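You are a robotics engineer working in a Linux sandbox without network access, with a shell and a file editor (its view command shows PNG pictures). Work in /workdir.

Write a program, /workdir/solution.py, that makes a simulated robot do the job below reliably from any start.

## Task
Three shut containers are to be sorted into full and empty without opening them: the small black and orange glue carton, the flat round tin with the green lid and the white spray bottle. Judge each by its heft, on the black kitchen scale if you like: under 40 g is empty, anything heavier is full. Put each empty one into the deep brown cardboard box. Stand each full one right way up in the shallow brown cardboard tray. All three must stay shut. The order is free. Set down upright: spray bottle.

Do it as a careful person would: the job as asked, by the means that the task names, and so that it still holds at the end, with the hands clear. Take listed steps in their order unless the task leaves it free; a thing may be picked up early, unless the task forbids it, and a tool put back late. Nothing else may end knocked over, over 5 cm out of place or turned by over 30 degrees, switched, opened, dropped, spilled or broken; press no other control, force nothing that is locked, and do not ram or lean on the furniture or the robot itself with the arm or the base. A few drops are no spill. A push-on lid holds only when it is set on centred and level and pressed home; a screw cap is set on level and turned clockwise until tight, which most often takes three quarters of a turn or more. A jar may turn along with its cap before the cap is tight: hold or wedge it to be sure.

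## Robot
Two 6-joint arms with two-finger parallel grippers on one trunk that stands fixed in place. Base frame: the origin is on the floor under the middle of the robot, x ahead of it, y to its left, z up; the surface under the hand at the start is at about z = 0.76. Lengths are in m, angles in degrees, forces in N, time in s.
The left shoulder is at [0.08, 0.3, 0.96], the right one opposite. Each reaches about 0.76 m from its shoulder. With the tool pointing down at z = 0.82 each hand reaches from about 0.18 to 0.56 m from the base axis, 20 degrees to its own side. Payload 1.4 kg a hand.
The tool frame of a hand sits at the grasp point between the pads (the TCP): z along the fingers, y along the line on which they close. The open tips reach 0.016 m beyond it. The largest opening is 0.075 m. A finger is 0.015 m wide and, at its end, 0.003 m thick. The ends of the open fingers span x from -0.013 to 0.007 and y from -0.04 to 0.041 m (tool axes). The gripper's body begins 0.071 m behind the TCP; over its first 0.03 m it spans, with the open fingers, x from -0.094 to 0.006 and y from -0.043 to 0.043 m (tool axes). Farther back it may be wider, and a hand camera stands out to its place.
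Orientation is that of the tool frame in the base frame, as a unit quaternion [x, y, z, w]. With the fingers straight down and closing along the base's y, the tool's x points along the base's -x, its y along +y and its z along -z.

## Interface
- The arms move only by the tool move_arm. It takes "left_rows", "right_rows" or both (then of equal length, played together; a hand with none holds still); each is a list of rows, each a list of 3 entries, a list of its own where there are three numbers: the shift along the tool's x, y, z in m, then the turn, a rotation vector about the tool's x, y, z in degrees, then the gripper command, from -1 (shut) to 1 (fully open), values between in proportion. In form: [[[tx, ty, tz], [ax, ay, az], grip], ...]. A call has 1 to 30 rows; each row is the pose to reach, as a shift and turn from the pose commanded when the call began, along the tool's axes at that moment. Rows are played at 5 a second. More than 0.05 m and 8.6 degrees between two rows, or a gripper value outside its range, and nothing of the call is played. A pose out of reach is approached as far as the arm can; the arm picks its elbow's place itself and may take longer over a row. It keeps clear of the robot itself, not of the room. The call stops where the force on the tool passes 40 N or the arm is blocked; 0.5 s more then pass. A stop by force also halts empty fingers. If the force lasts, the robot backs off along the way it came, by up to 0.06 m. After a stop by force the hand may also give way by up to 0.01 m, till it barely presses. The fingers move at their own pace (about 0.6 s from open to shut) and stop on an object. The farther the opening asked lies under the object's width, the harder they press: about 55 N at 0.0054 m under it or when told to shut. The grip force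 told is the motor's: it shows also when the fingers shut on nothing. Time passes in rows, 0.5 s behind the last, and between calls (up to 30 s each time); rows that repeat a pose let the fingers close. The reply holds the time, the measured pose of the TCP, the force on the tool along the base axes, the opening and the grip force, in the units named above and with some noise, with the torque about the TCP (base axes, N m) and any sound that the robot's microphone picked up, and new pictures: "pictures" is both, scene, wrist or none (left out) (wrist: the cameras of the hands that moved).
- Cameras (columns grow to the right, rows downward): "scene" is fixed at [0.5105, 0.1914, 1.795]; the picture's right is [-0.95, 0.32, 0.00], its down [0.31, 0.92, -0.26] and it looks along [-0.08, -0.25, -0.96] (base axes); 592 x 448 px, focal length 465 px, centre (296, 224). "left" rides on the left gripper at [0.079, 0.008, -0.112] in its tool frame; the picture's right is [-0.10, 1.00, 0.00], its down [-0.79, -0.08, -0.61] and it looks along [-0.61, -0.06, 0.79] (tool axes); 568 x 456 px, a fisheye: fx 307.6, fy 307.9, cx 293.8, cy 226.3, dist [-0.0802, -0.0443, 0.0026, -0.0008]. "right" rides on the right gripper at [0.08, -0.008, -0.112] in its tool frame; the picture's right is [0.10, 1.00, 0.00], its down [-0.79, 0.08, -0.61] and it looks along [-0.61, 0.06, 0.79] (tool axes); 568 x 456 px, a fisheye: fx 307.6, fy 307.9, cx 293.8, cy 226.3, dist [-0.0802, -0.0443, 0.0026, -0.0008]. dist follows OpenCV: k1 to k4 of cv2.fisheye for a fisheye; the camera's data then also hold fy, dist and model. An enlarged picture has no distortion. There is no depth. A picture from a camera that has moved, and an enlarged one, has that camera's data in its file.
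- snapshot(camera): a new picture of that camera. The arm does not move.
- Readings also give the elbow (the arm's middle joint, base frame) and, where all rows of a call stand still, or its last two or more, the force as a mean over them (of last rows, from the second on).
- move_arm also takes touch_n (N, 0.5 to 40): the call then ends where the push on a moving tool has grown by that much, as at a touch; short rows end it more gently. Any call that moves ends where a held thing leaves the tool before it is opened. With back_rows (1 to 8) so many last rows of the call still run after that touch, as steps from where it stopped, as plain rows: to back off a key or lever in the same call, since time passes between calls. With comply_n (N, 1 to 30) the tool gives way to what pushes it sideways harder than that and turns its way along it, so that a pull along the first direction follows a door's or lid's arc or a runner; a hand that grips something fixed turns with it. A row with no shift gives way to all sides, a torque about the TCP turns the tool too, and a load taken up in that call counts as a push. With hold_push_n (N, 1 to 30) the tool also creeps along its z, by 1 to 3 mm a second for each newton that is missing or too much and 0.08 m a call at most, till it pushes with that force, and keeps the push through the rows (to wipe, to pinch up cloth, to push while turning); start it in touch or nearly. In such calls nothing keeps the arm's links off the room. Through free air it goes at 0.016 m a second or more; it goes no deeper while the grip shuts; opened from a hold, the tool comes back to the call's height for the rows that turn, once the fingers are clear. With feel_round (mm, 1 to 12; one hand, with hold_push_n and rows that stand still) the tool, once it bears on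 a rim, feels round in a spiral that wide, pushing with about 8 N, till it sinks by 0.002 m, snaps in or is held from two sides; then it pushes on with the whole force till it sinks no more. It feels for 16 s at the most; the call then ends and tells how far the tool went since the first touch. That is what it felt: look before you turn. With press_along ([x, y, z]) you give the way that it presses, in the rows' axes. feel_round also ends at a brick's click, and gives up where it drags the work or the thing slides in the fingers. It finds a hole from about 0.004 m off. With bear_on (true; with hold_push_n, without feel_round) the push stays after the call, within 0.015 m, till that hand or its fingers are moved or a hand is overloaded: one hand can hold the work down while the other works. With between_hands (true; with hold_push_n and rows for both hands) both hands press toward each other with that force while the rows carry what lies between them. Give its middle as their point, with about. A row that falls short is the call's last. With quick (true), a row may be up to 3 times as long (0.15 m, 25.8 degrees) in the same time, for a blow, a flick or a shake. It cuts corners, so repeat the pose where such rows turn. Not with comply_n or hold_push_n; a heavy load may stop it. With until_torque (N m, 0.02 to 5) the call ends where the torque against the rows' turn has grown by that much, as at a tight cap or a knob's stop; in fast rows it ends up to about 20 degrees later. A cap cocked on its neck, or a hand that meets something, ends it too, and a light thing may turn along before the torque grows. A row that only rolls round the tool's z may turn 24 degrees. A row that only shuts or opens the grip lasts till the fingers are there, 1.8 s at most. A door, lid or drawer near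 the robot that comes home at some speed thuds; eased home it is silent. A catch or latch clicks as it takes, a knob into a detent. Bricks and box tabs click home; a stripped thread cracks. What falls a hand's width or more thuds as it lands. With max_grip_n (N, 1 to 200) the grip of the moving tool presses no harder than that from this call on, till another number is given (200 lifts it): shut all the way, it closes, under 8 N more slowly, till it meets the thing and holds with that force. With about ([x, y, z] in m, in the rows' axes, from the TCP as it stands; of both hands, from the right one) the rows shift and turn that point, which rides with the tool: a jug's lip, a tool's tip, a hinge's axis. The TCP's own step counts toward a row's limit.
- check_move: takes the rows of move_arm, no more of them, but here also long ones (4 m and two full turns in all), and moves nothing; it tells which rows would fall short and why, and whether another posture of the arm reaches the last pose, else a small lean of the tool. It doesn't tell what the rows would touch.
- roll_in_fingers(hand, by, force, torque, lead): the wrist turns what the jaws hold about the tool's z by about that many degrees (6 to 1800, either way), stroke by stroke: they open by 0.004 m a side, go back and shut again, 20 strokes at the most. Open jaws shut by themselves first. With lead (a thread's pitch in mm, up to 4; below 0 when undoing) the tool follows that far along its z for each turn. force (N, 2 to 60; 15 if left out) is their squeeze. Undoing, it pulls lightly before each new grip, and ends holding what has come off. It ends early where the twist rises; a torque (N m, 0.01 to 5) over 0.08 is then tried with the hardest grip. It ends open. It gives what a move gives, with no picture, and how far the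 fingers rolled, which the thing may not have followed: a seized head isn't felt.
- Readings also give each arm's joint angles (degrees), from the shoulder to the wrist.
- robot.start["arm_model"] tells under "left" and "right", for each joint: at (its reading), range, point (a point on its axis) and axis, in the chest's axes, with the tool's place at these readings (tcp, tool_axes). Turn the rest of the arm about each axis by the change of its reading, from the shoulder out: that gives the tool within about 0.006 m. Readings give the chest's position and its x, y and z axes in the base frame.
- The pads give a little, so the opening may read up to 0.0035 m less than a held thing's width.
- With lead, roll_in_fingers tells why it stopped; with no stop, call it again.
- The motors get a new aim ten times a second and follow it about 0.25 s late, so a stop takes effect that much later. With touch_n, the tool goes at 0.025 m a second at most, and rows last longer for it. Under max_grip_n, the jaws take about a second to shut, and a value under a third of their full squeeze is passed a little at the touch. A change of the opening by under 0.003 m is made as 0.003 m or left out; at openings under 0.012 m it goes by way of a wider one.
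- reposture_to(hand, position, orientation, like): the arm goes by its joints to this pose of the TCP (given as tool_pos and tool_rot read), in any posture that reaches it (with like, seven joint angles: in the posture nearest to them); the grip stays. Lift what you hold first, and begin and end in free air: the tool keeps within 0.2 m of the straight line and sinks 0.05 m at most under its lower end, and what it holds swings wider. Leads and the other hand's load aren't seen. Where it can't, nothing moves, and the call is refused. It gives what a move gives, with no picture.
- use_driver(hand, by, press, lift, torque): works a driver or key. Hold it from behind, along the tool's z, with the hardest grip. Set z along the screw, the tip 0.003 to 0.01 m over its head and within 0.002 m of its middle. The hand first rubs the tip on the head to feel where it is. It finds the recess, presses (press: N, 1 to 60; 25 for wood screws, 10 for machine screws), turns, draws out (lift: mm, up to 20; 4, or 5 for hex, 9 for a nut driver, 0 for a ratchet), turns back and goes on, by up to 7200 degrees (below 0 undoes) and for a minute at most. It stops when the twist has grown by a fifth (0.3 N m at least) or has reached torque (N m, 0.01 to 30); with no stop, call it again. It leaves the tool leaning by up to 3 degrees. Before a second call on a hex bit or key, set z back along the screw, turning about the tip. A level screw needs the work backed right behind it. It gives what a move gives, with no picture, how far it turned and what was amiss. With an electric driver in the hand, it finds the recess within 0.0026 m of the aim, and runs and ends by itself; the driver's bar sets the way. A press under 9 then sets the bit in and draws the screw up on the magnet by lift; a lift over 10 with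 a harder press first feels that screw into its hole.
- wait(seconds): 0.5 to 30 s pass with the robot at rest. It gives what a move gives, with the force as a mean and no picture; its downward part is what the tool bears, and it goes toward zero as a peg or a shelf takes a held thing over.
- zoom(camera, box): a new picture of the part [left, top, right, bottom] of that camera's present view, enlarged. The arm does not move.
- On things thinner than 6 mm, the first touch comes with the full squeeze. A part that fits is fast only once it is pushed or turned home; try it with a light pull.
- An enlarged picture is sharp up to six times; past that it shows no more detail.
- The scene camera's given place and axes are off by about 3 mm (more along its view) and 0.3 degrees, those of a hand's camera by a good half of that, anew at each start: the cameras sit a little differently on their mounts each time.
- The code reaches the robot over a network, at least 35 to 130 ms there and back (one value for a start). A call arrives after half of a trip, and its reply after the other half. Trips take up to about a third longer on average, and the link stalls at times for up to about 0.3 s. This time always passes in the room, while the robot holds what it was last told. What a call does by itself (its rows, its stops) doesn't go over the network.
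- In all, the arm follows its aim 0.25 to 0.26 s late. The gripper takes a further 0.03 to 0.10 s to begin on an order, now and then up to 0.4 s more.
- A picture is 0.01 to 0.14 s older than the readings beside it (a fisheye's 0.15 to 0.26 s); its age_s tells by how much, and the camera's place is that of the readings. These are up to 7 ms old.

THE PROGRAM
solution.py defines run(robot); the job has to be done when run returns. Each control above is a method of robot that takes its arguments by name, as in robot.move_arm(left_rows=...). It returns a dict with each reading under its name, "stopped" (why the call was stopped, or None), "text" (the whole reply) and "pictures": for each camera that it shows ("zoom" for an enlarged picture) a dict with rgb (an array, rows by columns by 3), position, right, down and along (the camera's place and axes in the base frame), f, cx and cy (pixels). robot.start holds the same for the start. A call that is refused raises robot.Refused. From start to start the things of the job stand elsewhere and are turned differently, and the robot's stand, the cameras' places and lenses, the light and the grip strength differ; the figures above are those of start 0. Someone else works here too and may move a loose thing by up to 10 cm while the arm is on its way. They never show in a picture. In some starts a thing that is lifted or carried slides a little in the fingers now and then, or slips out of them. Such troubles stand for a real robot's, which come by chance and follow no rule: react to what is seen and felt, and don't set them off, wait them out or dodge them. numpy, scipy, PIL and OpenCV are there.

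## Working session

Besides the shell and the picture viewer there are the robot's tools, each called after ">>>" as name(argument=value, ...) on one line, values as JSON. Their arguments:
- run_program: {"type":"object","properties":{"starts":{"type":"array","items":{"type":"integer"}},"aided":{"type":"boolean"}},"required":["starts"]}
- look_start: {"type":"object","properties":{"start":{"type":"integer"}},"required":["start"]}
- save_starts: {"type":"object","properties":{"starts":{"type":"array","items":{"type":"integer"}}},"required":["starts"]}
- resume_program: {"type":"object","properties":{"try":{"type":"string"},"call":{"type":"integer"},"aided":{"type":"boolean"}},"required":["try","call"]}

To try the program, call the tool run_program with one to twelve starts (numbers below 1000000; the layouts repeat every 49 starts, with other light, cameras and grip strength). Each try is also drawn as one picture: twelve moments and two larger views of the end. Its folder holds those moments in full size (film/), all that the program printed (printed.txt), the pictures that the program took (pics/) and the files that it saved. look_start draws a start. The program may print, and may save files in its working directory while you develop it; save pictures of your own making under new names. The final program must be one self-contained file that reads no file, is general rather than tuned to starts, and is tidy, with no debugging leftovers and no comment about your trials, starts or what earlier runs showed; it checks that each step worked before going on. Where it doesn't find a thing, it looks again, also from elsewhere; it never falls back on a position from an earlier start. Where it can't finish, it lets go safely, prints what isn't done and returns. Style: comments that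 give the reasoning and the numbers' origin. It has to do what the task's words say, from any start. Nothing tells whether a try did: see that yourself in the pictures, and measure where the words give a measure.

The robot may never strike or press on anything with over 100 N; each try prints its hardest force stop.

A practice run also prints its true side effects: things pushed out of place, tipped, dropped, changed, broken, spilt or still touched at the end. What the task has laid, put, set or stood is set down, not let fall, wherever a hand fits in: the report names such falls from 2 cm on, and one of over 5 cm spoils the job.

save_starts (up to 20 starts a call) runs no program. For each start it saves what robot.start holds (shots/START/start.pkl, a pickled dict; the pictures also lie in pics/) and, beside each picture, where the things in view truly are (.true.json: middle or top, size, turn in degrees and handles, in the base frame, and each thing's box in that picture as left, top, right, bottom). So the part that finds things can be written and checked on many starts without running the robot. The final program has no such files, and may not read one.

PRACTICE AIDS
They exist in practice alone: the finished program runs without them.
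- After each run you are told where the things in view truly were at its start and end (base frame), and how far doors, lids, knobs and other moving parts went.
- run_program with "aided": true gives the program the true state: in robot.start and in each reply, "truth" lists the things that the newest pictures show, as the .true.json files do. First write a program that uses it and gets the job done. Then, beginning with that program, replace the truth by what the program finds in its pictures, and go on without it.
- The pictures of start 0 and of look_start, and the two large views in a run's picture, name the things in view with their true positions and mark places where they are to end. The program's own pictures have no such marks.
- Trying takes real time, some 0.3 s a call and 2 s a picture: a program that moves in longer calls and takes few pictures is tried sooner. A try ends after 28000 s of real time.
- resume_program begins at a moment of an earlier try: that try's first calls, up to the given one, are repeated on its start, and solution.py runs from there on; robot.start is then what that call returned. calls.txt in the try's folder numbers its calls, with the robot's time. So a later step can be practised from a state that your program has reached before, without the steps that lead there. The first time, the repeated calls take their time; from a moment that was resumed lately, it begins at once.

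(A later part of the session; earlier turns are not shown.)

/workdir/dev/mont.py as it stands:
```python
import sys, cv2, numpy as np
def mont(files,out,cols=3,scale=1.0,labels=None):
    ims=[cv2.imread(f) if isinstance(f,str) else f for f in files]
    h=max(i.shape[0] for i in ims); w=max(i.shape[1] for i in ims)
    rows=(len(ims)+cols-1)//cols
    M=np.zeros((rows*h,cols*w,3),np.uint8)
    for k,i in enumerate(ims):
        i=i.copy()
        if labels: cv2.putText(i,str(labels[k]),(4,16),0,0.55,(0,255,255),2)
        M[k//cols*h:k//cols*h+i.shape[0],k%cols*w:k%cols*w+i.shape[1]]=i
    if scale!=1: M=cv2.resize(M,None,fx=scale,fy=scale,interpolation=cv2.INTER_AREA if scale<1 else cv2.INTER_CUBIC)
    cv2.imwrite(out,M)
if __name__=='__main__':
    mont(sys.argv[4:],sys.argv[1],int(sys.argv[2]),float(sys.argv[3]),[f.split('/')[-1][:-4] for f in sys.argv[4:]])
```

```bash
cd /workdir; cat src/45_lookout.py; grep -v creep runs/040_start147/log.txt | cut -c1-230 | head -75
```

```text
# ---------------------------------------------------------------------------------------------
# Keeping track of the things
# ---------------------------------------------------------------------------------------------

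WITHIN_REACH = (0.25, 0.88, -0.7, 0.6)      # x and y limits of the table that the arms can work on
MOVED_AT_MOST = 0.12                        # the other worker's 10 cm, and a margin
EASILY_MISTAKEN = ("carton", "tin")         # some 13 pixels wide from above: clutter can look like them


class Lookout:
    """Keeps the known things, and what is known of the arms' errors, true to the pictures."""

    def __init__(self, robot, arms, planner):
        self.robot, self.arms, self.planner, self.things = robot, arms, planner, planner.things
        self.refuted = []              # things that a hand's camera didn't find where they were taken to be
        self.dropped = set()           # what has ever fallen may lie the wrong way up

    def held(self):
        """Bring the places of held things up to date, and return their names."""
        carried = [arm.grasp.thing_at(arm.pose()) for arm in self.arms if arm.grasp]
        self.things.update((thing.name, thing) for thing in carried)
        return [thing.name for thing in carried]

    def lose(self, name):
        thing = self.things.pop(name, None)
        if thing and name not in self.planner.unconfirmed:
            self.planner.missed.append(thing)
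        self.planner.unconfirmed.discard(name)

    def refute(self, name):
        self.refuted.append(self.things[name])
        self.lose(name)
        raise Trouble(f"the {name} isn't where it seemed to be")

    def view(self, camera, box=None):
        """A new picture, or an enlarged part of one, with the robot blocked out."""
        if box:
            view = View(self.robot.zoom(camera=camera, box=box)["pictures"]["zoom"])
        else:
            view = View(self.robot.snapshot(camera=camera)["pictures"][camera])
        for arm in self.arms:
            if camera == arm.name:      # its place is reckoned from the readings and shares their errors
                tcp, axes, _ = arm.truly(arm.joints)
                view.shift(np.r_[rotation_vector(axes @ arm.axes.T), tcp - arm.tcp], arm.tcp)
            if camera in (arm.name, "scene"):
                for body in arm.bodies(whole=camera == "scene"):
                    view.block_out(body)
        return view

    def close_up(self, camera, view, points):
        pixels, size = view.project(points), np.array(view.rgb.shape[1::-1])
        middle = (pixels.min(axis=0) + pixels.max(axis=0)) / 2
        half = np.minimum(np.maximum(np.ptp(pixels, axis=0) / 2 + 10, 40), size / 2)
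        middle = np.clip(middle, half, size - half)
        return self.view(camera, np.r_[middle - half, middle + half].astype(int).tolist())

    def taken(self, thing, unsure):
        """Whether a known thing of the same kind stands there already."""
        kind = FIXTURES if thing.name in FIXTURES else CONTAINERS
        return any(other.overlaps(thing) for name, other in self.things.items()
                   if name in kind and name != thing.name and name not in unsure)

    def area(self, name):
        """Where to search. Past an arm that carries something, a far-off likeness is not trusted."""
        last = self.planner.last_known().get(name)
        if last is None or not (name in self.things or self.held()):
            return WITHIN_REACH
        return np.repeat(last.place[:2], 2) + MOVED_AT_MOST * np.array([-1, 1, -1, 1])

    def sightings(self, camera, view, name, unsure):
        """Places where the view shows this thing, as (how well, thing), each checked close up."""
        others, found = list(self.things.values()), []
        shapes = [SHAPES[name], UPTURNED_TIN] if name == "tin" and name in self.dropped else [SHAPES[name]]
        to_beat = max(0.5, support(view, self.things[name], others)[0] if name in self.things else 0)
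        for score, thing in [pair for shape in shapes for pair in candidates(view, name, shape, self.area(name))]:
            if name in CONTAINERS:      # on the scale or in a box it is a little nearer the camera
                sight = thing.place + thing.shape.plan[0, 0, 2] * UP - view.eye
                thing = thing.moved(sight / sight[2] * (self.planner.level(thing.place) - TABLE))
            if name == "scale":
                thing = right_way_round(view, thing, others)
            # A cell of the search grid is one pixel of the scene camera, and three of a hand's.
            thing = fit(view, [thing], [0.01], others, (3, 2, 2) if camera == "scene" else (8, 5, 3, 2))[0][0]
            borne, share = support(view, thing, others)
            again = any(other.shape is thing.shape and norm(thing.place - other.place) < 0.01 for _, other in found)
            # Where it has been refuted twice, the scene camera is fooled by something else.
            fooled = camera == "scene" and 2 <= sum(old.name == name and norm(old.place - thing.place) < 0.02
                                                    for old in self.refuted)
            if (score > 0.45 and borne > to_beat and share > 0.25 and tints_fit(view, thing, others)
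                    and not (again or fooled or self.taken(thing, unsure))):
                if camera == "scene":
                    close = self.close_up(camera, view, thing.world(thing.shape.corners))
                    thing = fit(close, [thing], [0.005], others, (12, 8, 5, 3))[0][0]
                    borne = (borne + support(close, thing, others)[0]) / 2
                if borne > (0.6 if camera == "scene" else 0.7):       # close by, clutter is rich in edges
                    found.append((borne + score, thing))
        return found

    def search(self, camera, view, names):
        """Look for these things, and put them on the list where they are found."""
        unsure = set(names)
        # Box and tray look alike from above, so they compete for the same sightings.
        for rivals in (("box", "tray"), ("scale",), ("bottle",), ("carton",), ("tin",)):
            found = [pair for name in rivals if name in names for pair in self.sightings(camera, view, name, unsure)]
            for _, thing in sorted(found, key=lambda pair: -pair[0]):
                if thing.name in unsure and not self.taken(thing, unsure):
                    last = self.planner.last_known().get(thing.name)
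                    if thing.name in EASILY_MISTAKEN and (last is None or norm(last.place - thing.place) > 0.02):
                        self.lose(thing.name)
                        self.planner.unconfirmed.add(thing.name)
                    self.things[thing.name] = thing
                    unsure.remove(thing.name)
        self.planner.chart()

    def survey(self):
        """Check all things with the scene camera, and search for those that aren't where they were."""
        view, held = self.view("scene"), self.held()
        others = list(self.things.values())
        doubted = [name for name in SHAPES if name not in self.things]
        for thing in others:
            # Hand and scene camera may disagree by a few millimetres without anything having moved.
            seen = fit(view, [thing], [0.004], others, (3, 2, 2))[0][0]
            borne, share = support(view, seen, others)
            if thing.name not in held and share > 0.25:
                if borne < 0.75 or norm(seen.place - thing.place) > 0.004:
                    doubted.append(thing.name)
                if borne < 0.4 and share > 0.4:
                    self.lose(thing.name)
        self.search("scene", view, doubted)

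    def look(self, arm, target=None):
        """Correct the arm's readings, and the target's place, by a picture of the hand's camera."""
        effect, before = arm.expect()
        view, pivot, held = self.view(arm.name), arm.truly(arm.joints)[0], self.held()
        others = list(self.things.values())
        in_sight = {thing.name: visible_edges(view, thing, others)[1] for thing in others if thing.name not in held}
        things = [thing for thing in others if in_sight.get(thing.name, 0) > 0.1]
        if in_sight.get(target, 0) < 0.2:       # behind a wall or the fingers it can't be checked
            target = None
        match = register(view, things, target, others, pivot, before)
        # Six normal errors pass a summed square of 40 less than once in a million times.
        believable = match.score > 0.05 and match.change @ np.linalg.solve(before, match.change) < 40
        if believable:
            arm.learn(effect, before, match.change, match.after)
        borne = dict(zip((thing.name for thing in match.things), match.borne)) if believable else {}
        if target:
            if borne.get(target, 0) <= 0.5:
                self.refute(target)
            self.things[target] = next(thing for thing in match.things if thing.name == target)
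        if target == "tin" and target in self.dropped:
            self.check_lid(match.view)
        # A mere likeness falls short of twice the chance support, or doesn't show the right colours.
        self.planner.unconfirmed -= {name for name in borne if borne[name] > 0.6 and in_sight[name] > 0.4
                                     and tints_fit(match.view, self.things[name], others, if_hidden=False)}
        self.planner.chart()
        return match.view

    def check_lid(self, view):
        """Make sure which way up the tin lies."""
        tin = self.things["tin"]
        colour = tint(view, tin, TIN_TOP, list(self.things.values()))
        # Warm light and the mirrored table raise both colour ratios alike, so their difference
        # tells the green lid (under -0.3) from the bare base (over -0.15).
        if colour is not None:
            shape = UPTURNED_TIN if colour[1] - colour[2] > -0.22 else SHAPES["tin"]
            self.things["tin"] = Thing("tin", tin.place, tin.yaw, shape)

    def read_scale(self, arm):
        """Grams on the display if two enlarged pictures agree on them, else None."""
        view, scale = self.look(arm, "scale"), self.things["scale"]
        frame = scale.world(oblong(DISPLAY_X - 0.02, DISPLAY_X + 0.02, -0.04, 0.04, 0.018))
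        readings = []
        for _ in range(2):
            close = self.close_up(arm.name, view, frame)
            readings.append(read_display(close, fit(close, [scale], [0.003], [], (16, 10, 6, 4))[0][0]))
        return readings[0] if readings[0] == readings[1] else None


[  2   2.9 c  0]    go left [364.7 299.7 958.8  -0.6  -0.6] miss [-0.6 -0.4 -0.8  0.  -0.5] load 0.0 heft -0.5 gap 75.0
[  6  10.3 c  0]    go right [ 367.  -299.2  954.3    0.6   -0. ] miss [ 0.4  0.  -0.2 -0.1 -0.2] load 0.0 heft -0.6 gap 75.0
[ 13  14.9 c  1]    sightings scene box [(1.79, [582.0, 171.0]), (1.8, [529.0, -276.0]), (1.59, [507.0, -276.0]), (1.47, [531.0, -248.0])]
[ 17  14.9 c  2]    sightings scene tray [(1.79, [582.0, 172.0]), (1.72, [526.0, -308.0]), (1.53, [501.0, -309.0]), (1.58, [526.0, -271.0])]
[ 19  14.9 c  4]    sightings scene scale [(1.89, [531.0, -525.0])]
[ 20  14.9 c  6]    sightings scene bottle [(1.78, [618.0, -4.0])]
[ 21  14.9 c  7]    sightings scene carton [(1.95, [405.0, -130.0])]
[ 21  14.9 c  7] LOSE carton
[ 23  14.9 c  8]    sightings scene tin [(1.98, [599.0, -106.0])]
[ 23  14.9 c  8] LOSE tin
[ 23  14.9 c  8] survey box:0.86/1.00 tray:0.96/1.00 scale:0.88/0.86 bottle:0.84/1.00 carton:0.93/1.00 tin:1.00/0.85
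[ 23  14.9 c  8]       box[ 528.6 -276.2  760. ]@90
[ 23  14.9 c  8]       tray[582. 172. 760.]@91
[ 23  14.9 c  8]       scale[ 531.3 -525.1  760. ]@0
[ 23  14.9 c  8]       bottle[617.9  -3.7 760. ]@180
[ 23  14.9 c  8]       carton[ 404.6 -129.7  760. ]@92
[ 23  14.9 c  8]       tin[ 599.  -105.8  760. ]@0
[ 25  27.7 c 16] look left None dpose [-3.8 -2.8  3.6 -1.   2.3] dthing None box:0.86/0.85 tray:0.46/0.91 scale:0.84/0.70 bottle:0.68/0.18 carton:0.69/1.00 
[ 27  39.1 c 18] look left None dpose [ 1.2 -7.5 -0.  -0.2 -0.9] dthing None tray:0.86/0.89 bottle:0.35/0.30 
[ 29  46.5 c 21] look left None dpose [-2.7 -0.7  0.7  0.4 -0.3] dthing None tray:0.63/0.66 bottle:0.61/0.21 carton:0.62/0.89 tin:0.75/0.75 
[ 33  59.9 c 30] look right None dpose [ 0.8 -2.   2.7  1.5  0.8] dthing None box:0.89/0.97 tray:0.70/0.46 scale:0.52/0.22 bottle:0.27/0.19 carton:0.63/1.00 tin:0.57/1.00 
[ 35  71.2 c 32] look right None dpose [-0.6 -0.8  2.   0.  -0.5] dthing None box:0.82/0.72 tray:0.85/0.44 scale:0.54/0.51 carton:0.54/1.00 
[ 37  77.9 c 35] look right None dpose [-3.5 -0.2 -3.2 -0.1  0.3] dthing None box:0.86/0.83 tray:0.60/0.82 bottle:0.86/0.31 carton:0.92/0.88 tin:0.85/0.76 
[ 40  88.2 c 36] survey box:0.88/1.00 tray:0.96/1.00 scale:0.87/0.86 bottle:0.83/1.00 carton:0.93/1.00 tin:1.00/0.85
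[ 40  88.2 c 36] TAKE right carton [ 404.7 -133.1  787.    92.   -10. ] gap 0.075 cost 0.3 care 1 bottle skew 0
[ 43  96.8 c 39] look right carton dpose [-1.5 -4.9 -3.7  0.1  0.9] dthing [-1.6 -0.8] box:0.88/0.33 tray:0.72/0.12 bottle:0.71/0.29 carton:0.99/1.00 tin:0.90/0.88 carton[ 403.  -130.5  760. ]@92
[ 44 101.4 c 39]    go right [ 403.1 -133.9  847.    92.5  -10. ] miss [-0.7 -1.5 -0.4  0.   0.1] load 0.0 heft 0.6 gap 75.0
[ 45 103.5 c 39]    go right [ 403.1 -133.9  817.    92.5  -10. ] miss [ 0.3 -0.8  0.5 -0.   0.1] load 0.0 heft 0.1 gap 75.0
[ 46 103.5 c 41] look right carton dpose [-0.  -0.1 -0.7  0.1  0.1] dthing [ 0.4 -0.4] box:0.91/0.27 tray:0.73/0.15 bottle:0.77/0.27 carton:1.00/1.00 tin:0.88/0.82 carton[ 403.3 -130.9  760. ]@92
[ 47 107.5 c 41]    go right [ 403.5 -134.3  817.    92.2  -10. ] miss [-0.5 -0.4  0.3 -0.1 -0.3] load 0.0 heft -0.6 gap 75.0
[ 48 109.6 c 41]    go right [ 403.5 -134.3  787.    92.2  -10. ] miss [-0.2  0.1 -1.1 -0.1 -0.1] load 0.0 heft -0.1 gap 75.0
[ 49 113.8 c 41]    shut gap 33.3 [ 403.  -134.5  784.    92.2  -10.1]
[ 50 115.5 c 41]    go right [ 403.  -134.5  796.    92.2  -10.1] miss [-0.6 -0.5  0.2  0.  -0.2] load 0.0 heft -0.3 gap 33.3
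[ 50 115.5 c 41] DELIVER scale [ 531.3 -528.8  802.    90.4  -10.1] height 94 care 1 bottle
[ 52 121.9 c 42] survey box:0.86/1.00 tray:0.96/1.00 scale:0.84/0.70 bottle:0.84/1.00 carton:0.00/0.00 tin:1.00/0.85
[ 52 121.9 c 42]       carton[ 529.  -525.7  873.3]@90
[ 53 121.9 c 42] look right scale dpose [-0.5  0.9  3.4 -0.  -0.4] dthing [ 1.  -3.5] scale:0.88/0.79 carton:0.80/0.60 scale[ 532.3 -528.6  760. ]@-0
[ 53 121.9 c 42] SETDOWN [ 532.3 -532.2  802.    90.   -10.1] at [ 528.5 -528.4  900.7   90.2  -10.7]
[ 54 124.2 c 42]    go right [ 532.3 -532.2  900.7   90.   -10.1] miss [ 0.2  1.9  0.8 -0.1  0.2] load 0.0 heft -0.1 gap 33.3
[ 55 127.8 c 42]    go right [ 532.3 -532.2  814.    90.   -10.1] miss [ 0.1  0.7 -1.   0.1  0.1] load 0.0 heft 0.2 gap 33.3
[ 56 129.7 c 42]    go right [ 532.3 -532.2  797.    90.   -10.1] miss [ 0.8 -0.1  8.4  0.1 -0.1] load 0.0 heft -0.4 gap 33.3
[ 56 129.7 c 42] LOWERED 3.4
[ 59 134.6 c 42]    go right [ 533.7 -532.2  866.    90.1  -10.4] miss [-0.5  1.3 -3.4  0.1  0.2] load 0.0 heft 0.5 gap 46.2
[ 60 134.6 c 44] look right carton dpose [-0.9  0.1 -2.3 -0.1 -0.9] dthing [-1.2  1.2] scale:0.93/0.82 carton:0.89/1.00 carton[ 532.5 -527.2  778. ]@90
[ 62 142.2 c 45] look right scale dpose [-5.1 -0.9  3.5  0.3  0.8] dthing [-1.4  0.8] box:0.82/0.56 scale:0.79/0.85 carton:0.71/0.86 scale[ 530.9 -527.8  760. ]@0
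[ 64 142.2 c 45] read 6
[ 65 142.2 c 47] look right carton dpose [-0.1 -0.4  0.1  0.1  0. ] dthing [ 1.2 -1.8] box:0.83/0.56 scale:0.79/0.85 carton:0.76/0.86 carton[ 533.7 -529.1  778. ]@90
[ 65 142.2 c 47] PRINT The carton weighs 6 g.
[ 69 151.9 c 48] survey box:0.86/1.00 tray:0.95/1.00 scale:0.82/1.00 bottle:0.85/1.00 carton:0.83/1.00 tin:1.00/0.85
[ 69 151.9 c 48]       scale[ 530.9 -527.8  760. ]@0
[ 69 151.9 c 48]       carton[ 533.7 -529.1  778. ]@90
[ 69 151.9 c 48] TAKE right carton [ 533.7 -532.5  805.    90.2  -10. ] gap 0.075 cost 1.6 care 1 bottle skew 0
[ 71 158.0 c 49] look right carton dpose [ 0.6  0.8 -3.2 -0.2 -0.9] dthing [-2.4  2.5] scale:0.91/0.78 carton:0.93/1.00 carton[ 531.2 -526.6  778. ]@90
[ 72 160.9 c 49]    go right [ 531.3 -530.   865.    90.2  -10. ] miss [ 0.  -0.   1.1 -0.   0.3] load 0.0 heft 0.4 gap 75.0
[ 73 163.1 c 49]    go right [ 531.3 -530.   835.    90.2  -10. ] miss [-1.   1.1  0.9 -0.  -0.1] load 0.0 heft -0.1 gap 75.0
[ 74 163.1 c 50] look right carton dpose [ 0.4  0.6  0.4 -0.  -0.2] dthing [ 3.6 -2.9] scale:1.00/0.76 carton:0.52/1.00 carton[ 534.9 -529.4  778. ]@92
[ 75 165.9 c 50]    go right [ 535.  -532.8  835.    92.1  -10. ] miss [-0.6  1.1  0.5  0.1  0.2] load 0.0 heft 0.3 gap 75.0
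[ 78 171.2 c 50]    go right [ 535.  -532.8  805.    92.1  -10. ] miss [ 4.7 -2.  14.2  0.  -1.3] load 0.0 heft -4.1 gap 74.9
[ 78 171.2 c 50] PRINT Trying again: the hand can't get round the carton.
[ 79 174.7 c 50]    go right [ 535.  -532.8  865.    92.1  -10. ] miss [ 0.8  0.9  2.9  0.1 -0.1] load 0.0 heft -0.4 gap 75.0
[ 82 181.3 c 50] LOSE carton
[ 84 181.3 c 52]    sightings scene carton [(1.88, [594.0, -536.0]), (1.4, [603.0, -510.0])]
[ 84 181.3 c 52] LOSE carton
[ 84 181.3 c 52] survey box:0.88/1.00 tray:0.95/1.00 scale:0.80/0.99 bottle:0.86/1.00 tin:1.00/0.85 carton:0.88/1.00
[ 84 181.3 c 52]       carton[ 594.  -536.3  778. ]@73
[ 84 181.3 c 52] CONFIRM carton[ 594.  -536.3  778. ]@73
[ 86 187.0 c 54] look right carton dpose [-0.2 -0.3  2.5  0.1  0.7] dthing [ 1.5 -2.1] box:0.90/0.40 scale:0.82/0.62 carton:0.78/1.00 carton[ 595.5 -538.4  778. ]@74
[ 88 193.3 c 54] TAKE left bottle [ 616.5   -3.7 1004.9   -0.1   75. ] gap 0.075 cost 0.3 care 1 bottle skew -180
[ 91 201.4 c 55] look left bottle dpose [ 6.   1.5  6.2 -0.  -0. ] dthing [19.3 -2.4] bottle:0.80/0.59 bottle[637.3  -6.  760. ]@-180
[ 92 204.2 c 55]    go left [ 563.4   -6.5 1024.3    0.4   75. ] miss [-0.7  1.  -2.8 -0.  -0.3] load 0.0 heft 0.2 gap 75.0
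[ 93 206.4 c 55]    go left [ 599.6   -6.3 1014.6    0.4   75. ] miss [-0.6  0.2  0.3 -0.1 -0.2] load 0.0 heft 0.3 gap 75.0
[ 94 206.4 c 56] look left bottle dpose [-0.3 -0.3 -2.1  0.  -0.2] dthing [0.4 1. ] bottle:0.84/0.55 bottle[637.6  -5.  760. ]@-179
[ 95 208.8 c 56]    go left [ 600.    -5.4 1014.6    0.5   75. ] miss [ 1.  -0.   1.5  0.   0.4] load 0.0 heft -0.5 gap 75.0
[ 96 211.4 c 56]    go left [ 636.2   -5.1 1004.9    0.5   75. ] miss [-0.6  0.3  0.6  0.2  0.1] load 0.0 heft -0.1 gap 75.0
[ 97 213.1 c 56]    shut gap 23.9 [ 636.    -4.2 1004.5    0.3   74.8]
```

```bash
cd /workdir; ls runs/040_start147/ | head -80; cat dev/q1.py; cat dev/p10.py | head -60
```

```text
L025.pkl
L027.pkl
L029.pkl
L033.pkl
L035.pkl
L037.pkl
L043.pkl
L046.pkl
L053.pkl
L060.pkl
L062.pkl
L065.pkl
L071.pkl
L074.pkl
L086.pkl
L091.pkl
L094.pkl
L151.pkl
calls.txt
film
film.png
log.txt
o023_scene.jpg
o025_left.jpg
o027_left.jpg
o029_left.jpg
o033_right.jpg
o035_right.jpg
o037_right.jpg
o040_scene.jpg
o043_right.jpg
o046_right.jpg
o052_scene.jpg
o053_right.jpg
o060_right.jpg
o062_right.jpg
o065_right.jpg
o069_scene.jpg
o071_right.jpg
o074_right.jpg
o084_scene.jpg
o086_right.jpg
o091_left.jpg
o094_left.jpg
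o131_scene.jpg
o151_left.jpg
o157_scene.jpg
pics
printed.txt
s040.pkl
s069.pkl
s088.pkl
s157.pkl
solution.py
from v1 import *
import pickle
from p1 import Fake
def state(f):
    T,errs,_,resting,todo=pickle.load(open(f,'rb')); TT={n:Thing(n,p,y) for n,(p,y) in T.items()}
    arms=[Arm(Fake(0),n) for n in SIDES]
    for a,e in zip(arms,errs): a.errors=e; a.joints=PARKED.copy()
    P=Planner(TT); P.chart(); return TT,arms,P
if __name__=='__main__':
    np.set_printoptions(precision=1,suppress=True,linewidth=200)
    TT,arms,P=state('/workdir/runs/034_start98/s175.pkl'); a=arms[1]
    print(TT['box'].place*1000,np.degrees(TT['box'].yaw))
    for P.care,P.berths in MARGINS:
        pl=P.plan(arms,TT['carton'],'box'); print(P.care,pl and (pl[2],np.degrees(pl[1].pose[3:])))
    for g in grasps_for(TT['carton'],-1):
        if g.gap<WIDE_OPEN: continue
        poses,c=P.spots(a,g,'box'); j=a.joints_for(np.stack([raised(poses,dz) for dz in (0,.02,.045,.11)],1)); ok=~np.isnan(j).any(axis=2)
        k=ok.all(1)
        room=P.clearance(a,j[k][:,:3],g.release,g,g.thing_at(poses[0]).place).min(1) if k.any() else np.array([])
        print('%4.0f %4.0f'%tuple(np.degrees(g.pose[3:])),len(poses),ok.sum(0),np.sort(room)[-3:]*1000)
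import p1
from p1 import *
_th=p1.things_of
def moved(which,seed):
    def f(i):
        TT=_th(i); r=np.random.default_rng(77*seed+i); x0=TT['scale'].place[0]
        for _ in range(200):
            a=r.uniform(0,2*np.pi); t=TT[which].moved(r.uniform(.04,.1)*np.array([np.cos(a),np.sin(a),0]),r.normal(0,.05))
            C=t.world(t.shape.skin)
            if C[:,0].max()>x0+.2 or t.place[0]<x0-.11: continue
            if all(not o.overlaps(t) and not t.overlaps(o) and min(o.distance(C).min(),t.distance(o.world(o.shape.skin)).min())>.015 for n,o in TT.items() if n!=which):
                TT[which]=t; break
        return TT
    return f
if __name__=='__main__':
    for seed in eval(sys.argv[3]):
        p1.things_of=moved(sys.argv[1],seed)
        for i in eval(sys.argv[2]): sim(i,seed)
```

```bash
cd /workdir; grep -v creep runs/040_start148/log.txt | cut -c1-200 | sed -n '22,110p'
```

```text
[ 32  74.3 c 35] look right None dpose [-5.6 -1.9  0.8  0.   0.4] dthing None tray:0.89/1.00 box:0.79/0.87 scale:1.00/0.48 carton:0.69/1.00 
[ 34  80.7 c 37] look right None dpose [ 0.4  1.2 -5.1  0.1  0.8] dthing None tray:0.56/0.51 box:0.90/0.56 scale:0.79/0.20 bottle:0.82/0.28 carton:0.59/1.00 tin:0.68/1.00 
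[ 37  90.4 c 38] survey tray:0.78/1.00 box:0.82/1.00 scale:0.95/0.52 bottle:0.81/1.00 carton:0.86/1.00 tin:1.00/1.00
[ 37  90.4 c 38] TAKE right carton [430.7  80.9 786.4 -31.7  30. ] gap 0.075 cost 0.7 care 1 bottle skew 0
[ 40 100.3 c 40] look right carton dpose [-1.2  0.6  0.7 -0.   1.4] dthing [2.4 3.5] tray:0.93/0.35 box:0.83/0.54 bottle:0.86/0.20 carton:0.91/1.00 tin:0.88/0.67 carton[440.8  79.7 760. ]@-32
[ 41 104.4 c 40]    go right [433.1  84.5 846.4 -32.   30. ] miss [ 0.4 -1.1  1.6  0.2  0.1] load 0.0 heft -0.2 gap 75.0
[ 43 108.3 c 40]    go right [433.1  84.5 816.4 -32.   30. ] miss [1.4 1.3 6.6 0.1 0.1] load 0.0 heft -0.3 gap 75.0
[ 44 108.3 c 43] look right carton dpose [-0.7  1.   0.2 -0.  -0.2] dthing [ 1.  -0.6] tray:0.63/0.34 box:0.79/0.53 bottle:0.92/0.13 carton:0.88/1.00 tin:0.68/0.58 carton[441.8  79.1 760. ]@-33
[ 45 112.4 c 43]    go right [434.1  84.  816.4 -32.5  30. ] miss [ 0.8 -0.8 -1.2 -0.1 -0.1] load 0.0 heft 0.2 gap 75.0
[ 46 114.4 c 43]    go right [434.1  84.  786.4 -32.5  30. ] miss [-0.4  0.  -1.4  0.1 -0. ] load 0.0 heft 0.1 gap 75.0
[ 47 119.1 c 43]    shut gap 31.0 [432.5  83.2 781.8 -32.5  29.8]
[ 48 120.8 c 43]    go right [432.5  83.2 793.8 -32.5  29.8] miss [-1.6 -1.8 -2.7  0.1 -0. ] load 0.0 heft 0.4 gap 31.0
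[ 48 120.8 c 43] DELIVER scale [ 486.4 -466.2  799.8 -105.3   29.8] height 94 care 1 bottle
[ 51 129.1 c 43] survey tray:0.78/1.00 box:0.81/1.00 scale:0.95/0.45 bottle:0.81/1.00 carton:0.00/0.00 tin:1.00/1.00
[ 51 129.1 c 43]       carton[ 484.3 -475.5  870.3]@-105
[ 52 129.1 c 44] look right scale dpose [ 1.4 -0.4 -0.1  0.2 -0.4] dthing [-3.6 -4.7] scale:0.81/0.70 carton:0.30/0.61 scale[ 480.2 -480.6  760. ]@-1
[ 52 129.1 c 44] SETDOWN [ 483.  -470.9  799.8 -105.8   29.8] at [ 488.4 -466.3  891.9 -105.1   29.7]
[ 54 132.9 c 44]    go right [ 483.  -470.9  891.9 -105.8   29.8] miss [-0.4  0.9  0.7  0.1  0.1] load 0.0 heft 0.0 gap 31.0
[ 55 136.5 c 44]    go right [ 483.  -470.9  811.8 -105.8   29.8] miss [-0.2 -0.2 -0.1 -0.   0.1] load 0.0 heft -0.1 gap 31.0
[ 56 138.4 c 44]    go right [ 483.  -470.9  794.8 -105.8   29.8] miss [-0.   0.3 12.1  0.2  0.3] load 0.0 heft -1.9 gap 31.0
[ 56 138.4 c 44] LOWERED 7.1
[ 59 143.3 c 44]    go right [ 483.  -470.6  868.4 -105.6   30.1] miss [-0.5  0.6 -1.8 -0.   0. ] load 0.0 heft 0.0 gap 46.0
[ 60 143.3 c 45] look right carton dpose [-0.2 -1.5 -0.7 -0.1 -0.3] dthing [ 2.7 -1.1] scale:0.82/0.77 carton:0.79/1.00 carton[ 482.9 -481.5  778. ]@-106
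[ 62 149.5 c 47] look right scale dpose [0.  0.5 0.9 0.2 0.2] dthing [1.2 1.8] box:0.57/0.46 scale:0.79/0.85 carton:0.54/0.80 scale[ 481.4 -478.8  760. ]@-0
[ 64 149.5 c 47] read 6
[ 65 149.5 c 49] look right carton dpose [-0.4  0.5 -0.1  0.1  0.1] dthing [-0.8  4.8] box:0.64/0.46 scale:0.80/0.85 carton:0.68/0.84 carton[ 482.  -476.8  778. ]@-105
[ 65 149.5 c 49] PRINT The carton weighs 6 g.
[ 70 158.8 c 50]    sightings scene scale [(1.59, [484.0, -476.0])]
[ 72 158.8 c 50]    sightings scene carton [(1.41, [487.0, -473.0])]
[ 72 158.8 c 50] survey tray:0.78/1.00 box:0.80/1.00 scale:0.95/0.52 bottle:0.81/1.00 carton:0.76/0.56 tin:1.00/1.00
[ 72 158.8 c 50]       scale[ 483.8 -475.9  760. ]@-0
[ 72 158.8 c 50]       carton[ 487.1 -472.6  778. ]@-104
[ 72 158.8 c 50] TAKE right carton [ 486.8 -473.5  803.    75.5    0. ] gap 0.075 cost 0.0 care 1 bottle skew -180
[ 74 165.7 c 52] LOSE carton
[ 74 165.7 c 52] PRINT Trying again: the carton isn't where it seemed to be.
[ 77 173.8 c 54]    sightings scene carton []
[ 77 173.8 c 54] survey tray:0.79/1.00 box:0.80/1.00 scale:0.95/0.52 bottle:0.81/1.00 tin:1.00/1.00
[ 77 173.8 c 54] LOOKAROUND ['carton']
[ 79 178.7 c 55] look right None dpose [-0.2  1.5 -0.6 -0.2  0.1] dthing None box:0.56/0.54 scale:0.85/1.00 tin:1.00/0.25 
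[ 79 178.7 c 57]    sightings right carton []
[ 81 184.2 c 58] look right None dpose [-1.7  0.6  0.3 -0.3  0.2] dthing None tray:0.74/0.86 box:0.67/0.95 scale:0.51/0.93 
[ 81 184.2 c 60]    sightings right carton []
[ 83 188.9 c 62] look right None dpose [-0.9  1.2  0.8  0.4  0.2] dthing None tray:0.65/0.57 box:0.87/0.73 scale:0.86/0.79 bottle:0.49/0.86 tin:0.37/0.88 
[ 83 188.9 c 63]    sightings right carton []
[ 87 203.5 c 66] look left None dpose [-2.   2.3 -0.6  0.2  0.8] dthing None tray:0.75/0.30 box:0.72/0.71 scale:0.72/0.32 bottle:0.87/0.45 tin:0.69/1.00 
[ 87 203.5 c 67]    sightings left carton []
[ 89 210.9 c 69] look left None dpose [ 0.8 -3.1  1.2 -0.1 -0.1] dthing None tray:0.87/0.88 box:1.00/0.55 scale:0.94/0.16 tin:0.60/1.00 
[ 89 210.9 c 70]    sightings left carton [(1.46, [560.0, -261.0])]
[ 89 210.9 c 70] LOSE carton
[ 91 218.7 c 70] CONFIRM carton[ 560.4 -261.4  760. ]@-68
[ 93 222.8 c 73] LOSE carton
[ 93 222.8 c 73] PRINT Trying again: the carton isn't where it seemed to be.
[ 96 230.7 c 75]    sightings scene carton []
[ 96 230.7 c 75] survey tray:0.79/1.00 box:0.82/1.00 scale:0.95/0.52 bottle:0.81/1.00 tin:1.00/1.00
[ 96 230.7 c 75] LOOKAROUND ['carton']
[ 98 235.8 c 76] look right None dpose [ 2.4  0.8 -2.4 -0.1 -0. ] dthing None box:0.62/0.53 scale:0.81/1.00 tin:1.00/0.25 
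[ 98 235.8 c 78]    sightings right carton []
[100 241.2 c 79] look right None dpose [-0.7 -0.1  0.6 -0.3 -0.1] dthing None tray:0.72/0.87 box:0.68/0.95 scale:0.56/0.92 
[100 241.2 c 81]    sightings right carton []
[102 246.1 c 83] look right None dpose [-1.1  0.8  0.5  0.4  0.2] dthing None tray:0.66/0.57 box:0.89/0.74 scale:0.83/0.80 bottle:0.48/0.86 tin:0.38/0.86 
[102 246.1 c 85]    sightings right carton []
[106 260.9 c 87] look left None dpose [-0.5  2.2 -1.7  0.   0.3] dthing None tray:0.57/0.30 box:0.74/0.70 scale:0.77/0.31 bottle:0.87/0.45 tin:0.35/1.00 
[106 260.9 c 88]    sightings left carton []
[108 268.1 c 90] look left None dpose [ 0.3 -2.   1.   0.  -0.1] dthing None tray:0.69/0.88 box:1.00/0.55 scale:0.96/0.16 tin:0.64/1.00 
[108 268.1 c 91]    sightings left carton [(1.45, [560.0, -262.0])]
[108 268.1 c 91] LOSE carton
[110 275.6 c 91] CONFIRM carton[ 560.3 -261.6  760. ]@-69
[112 279.8 c 93] LOSE carton
[112 279.8 c 93] PRINT Trying again: the carton isn't where it seemed to be.
[115 286.9 c 95]    sightings scene carton []
[115 286.9 c 95] survey tray:0.79/1.00 box:0.81/1.00 scale:0.95/0.52 bottle:0.81/1.00 tin:1.00/1.00
[115 286.9 c 95] LOOKAROUND ['carton']
[117 291.7 c 96] look right None dpose [ 1.8  0.6 -2.   0.1  0. ] dthing None box:0.67/0.54 scale:0.86/1.00 tin:1.00/0.25 
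[117 291.7 c 97]    sightings right carton []
[119 296.9 c 98] look right None dpose [-0.2 -0.2  0.7 -0.5 -0.1] dthing None tray:0.73/0.88 box:0.66/0.95 scale:0.62/0.94 
[119 296.9 c100]    sightings right carton []
[121 301.1 c102] look right None dpose [-0.8  1.1  0.3  0.4  0.1] dthing None tray:0.65/0.56 box:0.84/0.74 scale:0.85/0.80 bottle:0.51/0.87 tin:0.37/0.88 
[121 301.1 c103]    sightings right carton []
[125 315.6 c105] look left None dpose [ 0.7  1.5 -1.7 -0.   0.1] dthing None tray:0.35/0.29 box:0.72/0.71 scale:0.79/0.32 bottle:0.89/0.44 tin:0.47/1.00 
[125 315.6 c106]    sightings left carton []
[127 322.3 c108] look left None dpose [-0.4 -1.7  1.4  0.  -0.3] dthing None tray:0.74/0.89 box:1.00/0.54 scale:1.00/0.14 bottle:0.86/0.10 tin:0.64/1.00 
[127 322.3 c110]    sightings left carton [(1.48, [561.0, -263.0])]
[127 322.3 c110] LOSE carton
[129 330.2 c110] CONFIRM carton[ 560.9 -263.3  760. ]@-69
[131 334.4 c112] LOSE carton
[131 334.4 c112] PRINT Trying again: the carton isn't where it seemed to be.
[134 342.1 c114]    sightings scene carton []
[134 342.1 c114] survey tray:0.78/1.00 box:0.81/1.00 scale:0.95/0.52 bottle:0.81/1.00 tin:1.00/1.00
[134 342.1 c114] LOOKAROUND ['carton']
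```

```bash
cd /workdir; grep -v creep runs/040_start148/log.txt | cut -c1-200 | grep -v "^.*look \(left\|right\) None" | sed -n '105,170p'; cd runs/040_start148; ls o*; python3 ../../dev/mont.py /tmp/m148.png 3 1.0 o072_scene.jpg o074_right.jpg o077_scene.jpg o079_right.jpg o089_left.jpg o093_right.jpg
```

```text
[163 428.3 c148]    sightings left carton []
[165 435.5 c151]    sightings left carton [(1.44, [560.0, -261.0])]
[165 435.5 c151] LOSE carton
[167 443.9 c151] CONFIRM carton[ 559.8 -261.   760. ]@-69
[169 448.1 c154] LOSE carton
[169 448.1 c154] PRINT Trying again: the carton isn't where it seemed to be.
[172 455.4 c155]    sightings scene carton []
[172 455.4 c155] survey tray:0.80/1.00 box:0.80/1.00 scale:0.95/0.52 bottle:0.81/1.00 tin:1.00/1.00
[172 455.4 c155] LOOKAROUND ['carton']
[174 460.3 c158]    sightings right carton [(1.54, [445.0, -461.0])]
[174 460.3 c158] LOSE carton
[176 467.1 c158] CONFIRM carton[ 444.6 -460.8  778. ]@-119
[178 470.5 c159] look right carton dpose [-1.3 -1.2  1.2  0.1  0.2] dthing [-0.7  0. ] box:0.71/0.75 scale:0.85/0.88 tin:1.00/0.29 carton:0.62/1.00 carton[ 443.9 -460.7  778. ]@-120
[180 476.5 c160] TAKE right carton [ 443.4 -461.6  803.    60.3    0. ] gap 0.075 cost 0.0 care 1 bottle skew -180
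[182 481.8 c161] look right carton dpose [ 5.  -0.7 -2.7 -0.   0.1] dthing [-3.9 -1.7] box:0.79/0.31 scale:0.55/0.75 carton:0.79/1.00 carton[ 440.1 -462.4  778. ]@-120
[183 485.1 c161]    go right [ 439.6 -463.3  863.    60.1    0. ] miss [-3.3  0.  -1.9  0.3 -0.2] load 0.0 heft 0.3 gap 75.0
[184 487.3 c161]    go right [ 439.6 -463.3  833.    60.1    0. ] miss [ 1.1  0.1 -1.5  0.1 -0.1] load 0.0 heft -0.2 gap 75.0
[185 487.3 c163] look right carton dpose [ 1.3 -0.6  0.   0.1  0.1] dthing [1.  0.3] box:0.78/0.30 scale:0.66/0.69 carton:0.76/1.00 carton[ 441.1 -462.1  778. ]@-120
[186 490.4 c163]    go right [ 440.6 -463.   833.    60.2    0. ] miss [ 0.3 -1.3 -2.4 -0.1  0. ] load 0.0 heft 0.4 gap 75.0
[187 492.6 c163]    go right [ 440.6 -463.   803.    60.2    0. ] miss [-1.1  1.  -0.   0.   0.1] load 0.0 heft 0.4 gap 75.0
[188 496.9 c163]    shut gap 31.0 [ 438.5 -461.5  801.3   60.2    0.1]
[189 498.7 c163]    go right [ 438.5 -461.5  813.3   60.2    0.1] miss [-2.2  0.3 -2.  -0.1 -0.2] load 0.0 heft 0.2 gap 31.0
[189 498.7 c163] DELIVER box [ 430.9 -229.4  787.3   27.4    0.1] height 108 care 1 bottle
[191 503.2 c163] survey tray:0.78/1.00 box:0.80/0.56 scale:0.95/0.49 bottle:0.81/1.00 tin:1.00/1.00 carton:0.00/0.00
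[191 503.2 c163]       carton[ 431.2 -228.5  872. ]@-152
[192 503.2 c164] look right box dpose [-3.9  2.5  3.2 -0.2  0. ] dthing [-3.3  2.5] tray:0.79/0.90 box:0.97/0.53 scale:0.93/0.37 carton:0.72/0.46 box[ 428.3 -226.5  760. ]@27
[192 503.2 c164] SETDOWN [ 427.6 -226.8  787.3   26.9    0.1] at [ 426.6 -226.4  898.4   27.4   -0.1]
[193 506.4 c164]    go right [ 427.6 -226.8  898.4   26.9    0.1] miss [ 1.7 -0.4 -0.1 -0.   0.1] load 0.0 heft -0.3 gap 31.0
[194 510.4 c164]    go right [ 427.6 -226.8  799.3   26.9    0.1] miss [-0.6  0.1 -0.9  0.1 -0.1] load 0.0 heft 0.4 gap 31.0
[195 512.4 c164]    go right [ 427.6 -226.8  782.3   26.9    0.1] miss [-0.7 -0.2  5.6  0.1 -0.1] load 0.0 heft -3.5 gap 31.0
[195 512.4 c164] LOWERED 0.6
[198 517.2 c164]    go right [ 426.6 -227.3  848.9   27.    -0. ] miss [-1.4 -0.2 -2.   0.  -0.4] load 0.0 heft 0.4 gap 46.0
[199 517.2 c167] look right carton dpose [ 0.2  0.6 -0.6  0.1 -0. ] dthing [4.1 1.8] tray:0.87/0.84 box:0.90/0.46 scale:0.52/0.33 carton:0.79/1.00 carton[ 431.3 -225.   764. ]@-153
[206 528.7 c167]    sightings scene box [(1.82, [432.0, -229.0]), (1.49, [415.0, -238.0])]
[207 528.7 c168]    sightings scene carton [(1.74, [432.0, -232.0])]
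[207 528.7 c168] survey tray:0.78/1.00 box:0.81/1.00 scale:0.95/0.52 bottle:0.81/1.00 tin:1.00/1.00 carton:0.76/1.00
[207 528.7 c168]       box[ 431.6 -229.1  760. ]@27
[207 528.7 c168]       carton[ 432.2 -232.3  764. ]@-152
[207 528.7 c168] TAKE right tin [548.2 -55.2 780.5  26.6  25. ] gap 0.075 cost 1.2 care 1 bottle skew 27
[210 538.5 c170] look right tin dpose [-0.3 -2.3 -1.1 -0.1 -0.4] dthing [0. 3.] tray:0.62/0.67 box:0.72/0.14 bottle:0.87/0.13 tin:0.95/1.00 tin[554.1 -49.3 760. ]@0
[211 541.8 c170]    go right [548.2 -52.2 840.5  26.6  25. ] miss [-0.9  0.8  1.3 -0.1 -0.2] load 0.0 heft 0.4 gap 75.0
[212 543.9 c170]    go right [548.2 -52.2 810.5  26.6  25. ] miss [-0.  -0.3  0.7  0.1 -0.1] load 0.0 heft 0.3 gap 75.0
[213 543.9 c172] look right tin dpose [ 0.1  0.5 -0.3  0.1  0. ] dthing [-0.1 -1. ] tray:0.59/0.62 bottle:0.79/0.10 tin:0.98/1.00 tin[554.  -50.3 760. ]@0
[215 548.5 c172]    go right [548.1 -53.2 810.5  26.6  25. ] miss [ 0.1 -0.4  2.2 -0.  -0.3] load 0.0 heft 0.8 gap 75.0
[216 550.9 c172]    go right [548.1 -53.2 780.5  26.6  25. ] miss [-1.2  0.1  0.1  0.   0.2] load 0.0 heft -0.6 gap 75.0
[217 552.9 c172]    shut gap 65.5 [546.7 -53.1 779.7  26.7  25.1]
[218 555.5 c172]    go right [546.7 -53.1 791.7  26.7  25.1] miss [-1.9 -1.  -2.9  0.  -0.8] load 0.0 heft 1.0 gap 65.5
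[218 555.5 c172] DELIVER scale [ 476.5 -473.4  797.7  -18.6   25.1] height 94 care 1 bottle
[221 562.1 c172]    sightings scene carton [(1.74, [431.0, -231.0])]
[221 562.1 c172] survey tray:0.78/1.00 box:0.80/1.00 scale:0.95/0.52 bottle:0.81/1.00 tin:0.00/0.00 carton:0.73/1.00
[221 562.1 c172]       tin[ 480.6 -475.1  868.6]@-45
[221 562.1 c172]       carton[ 431.1 -230.6  764. ]@-151
[222 562.1 c173] look right scale dpose [-0.   0.4 -0.1  0.1 -0.2] dthing [-1.1 -0.2] box:0.95/0.15 scale:0.99/0.51 tin:0.63/0.73 scale[ 482.7 -476.1  760. ]@-0
[222 562.1 c173] SETDOWN [ 475.3 -473.6  797.7  -18.6   25.1] at [ 473.2 -472.2  888.1  -18.1   24. ]
[223 565.3 c173]    go right [ 475.3 -473.6  888.1  -18.6   25.1] miss [-1.2 -0.1 -1.9 -0.1 -0.5] load 0.0 heft 0.7 gap 65.5
[224 569.0 c173]    go right [ 475.3 -473.6  809.7  -18.6   25.1] miss [-1.2  1.7 -1.9  0.2 -0.5] load 0.0 heft 0.4 gap 65.5
[225 571.5 c173]    go right [ 475.3 -473.6  792.7  -18.6   25.1] miss [ 0.3 -1.4  7.  -0.1  0.5] load 0.0 heft 0.2 gap 65.5
[225 571.5 c173] LOWERED 2.0
[228 576.8 c173]    go right [ 475.9 -475.1  860.6  -18.8   25.6] miss [-1.   0.2 -1.5 -0.1 -0.5] load 0.0 heft 0.5 gap 75.0
[229 576.8 c174] look right tin dpose [ 0.1 -0.9 -2.   0.1  0.2] dthing [ 1.8 -2.1] scale:0.96/0.64 tin:1.00/1.00 tin[ 485.1 -479.5  778. ]@-45
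[231 580.1 c176] look right scale dpose [-0.5  2.8  1.9  0.   0.1] dthing [-0.1  1.4] box:0.86/0.46 scale:0.85/0.88 tin:0.72/1.00 carton:0.64/0.64 scale[ 482.7 -474.7  760. ]@-1
[233 580.1 c176] read 57
[234 580.1 c178] look right tin dpose [0.1 0.8 0.2 0.  0. ] dthing [3.4 0.7] box:0.92/0.45 scale:0.83/0.88 tin:0.89/1.00 carton:0.65/0.64 tin[ 488.5 -478.8  778. ]@-45
[234 580.1 c178] PRINT The tin weighs 57 g.
[238 588.4 c179]    sightings scene carton [(1.73, [431.0, -231.0])]
[238 588.4 c179] survey tray:0.79/1.00 box:0.79/1.00 scale:0.88/0.52 bottle:0.81/1.00 tin:0.48/0.47 carton:0.73/1.00
o020_scene.jpg
o022_left.jpg
o024_left.jpg
o026_left.jpg
o030_right.jpg
o032_right.jpg
o034_right.jpg
o037_scene.jpg
o040_right.jpg
o044_right.jpg
o051_scene.jpg
o052_right.jpg
o060_right.jpg
o062_right.jpg
o065_right.jpg
o072_scene.jpg
o074_failright.jpg
o077_scene.jpg
o079_right.jpg
o081_right.jpg
o083_right.jpg
o087_left.jpg
o089_left.jpg
o093_failright.jpg
o096_scene.jpg
o098_right.jpg
o100_right.jpg
o102_right.jpg
o106_left.jpg
o108_left.jpg
o112_failright.jpg
o115_scene.jpg
o117_right.jpg
o119_right.jpg
o121_right.jpg
o125_left.jpg
o127_left.jpg
o131_failright.jpg
o134_scene.jpg
o136_right.jpg
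o138_right.jpg
o140_right.jpg
o144_left.jpg
o146_left.jpg
o150_failright.jpg
o153_scene.jpg
o155_right.jpg
o157_right.jpg
o159_right.jpg
o163_left.jpg
o165_left.jpg
o169_failright.jpg
o172_scene.jpg
o174_right.jpg
o178_right.jpg
o182_right.jpg
o185_right.jpg
o191_scene.jpg
o192_right.jpg
o199_right.jpg
o207_scene.jpg
o210_right.jpg
o213_right.jpg
o221_scene.jpg
o222_right.jpg
o229_right.jpg
o231_right.jpg
o234_right.jpg
o238_scene.jpg
o240_right.jpg
o243_right.jpg
o250_scene.jpg
o258_right.jpg
o263_scene.jpg
o266_left.jpg
o269_left.jpg
o281_scene.jpg
o283_left.jpg
o288_left.jpg
o291_left.jpg
o304_scene.jpg
o306_left.jpg
o308_left.jpg
o312_left.jpg
o315_left.jpg
o321_scene.jpg
o322_left.jpg
o331_left.jpg
o336_scene.jpg
o339_left.jpg
o343_left.jpg
o382_scene.jpg
o403_left.jpg
o409_scene.jpg[ WARN:0@0.014] global loadsave.cpp:275 findDecoder imread_('o074_right.jpg'): can't open/read file: check file path/integrity
[ WARN:0@0.023] global loadsave.cpp:275 findDecoder imread_('o093_right.jpg'): can't open/read file: check file path/integrity
Traceback (most recent call last):
  File "/workdir/runs/040_start148/../../dev/mont.py", line 14, in <module>
    mont(sys.argv[4:],sys.argv[1],int(sys.argv[2]),float(sys.argv[3]),[f.split('/')[-1][:-4] for f in sys.argv[4:]])
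    ~~~~^^^^^^^^^^^^^^^^^^^^^^^^^^^^^^^^^^^^^^^^^^^^^^^^^^^^^^^^^^^^^^^^^^^^^^^^^^^^^^^^^^^^^^^^^^^^^^^^^^^^^^^^^^^^
  File "/workdir/runs/040_start148/../../dev/mont.py", line 4, in mont
    h=max(i.shape[0] for i in ims); w=max(i.shape[1] for i in ims)
  File "/workdir/runs/040_start148/../../dev/mont.py", line 4, in <genexpr>
    h=max(i.shape[0] for i in ims); w=max(i.shape[1] for i in ims)
          ^^^^^^^
AttributeError: 'NoneType' object has no attribute 'shape'
```

View /tmp/m148.png

```text
The path /tmp/m148.png does not exist. Please provide a valid path.
```

```bash
cd /workdir/runs/040_start148; python3 ../../dev/mont.py /tmp/m148.png 3 1.0 o072_scene.jpg o074_failright.jpg o077_scene.jpg o079_right.jpg o089_left.jpg o174_right.jpg
```

```text
(no output)
```

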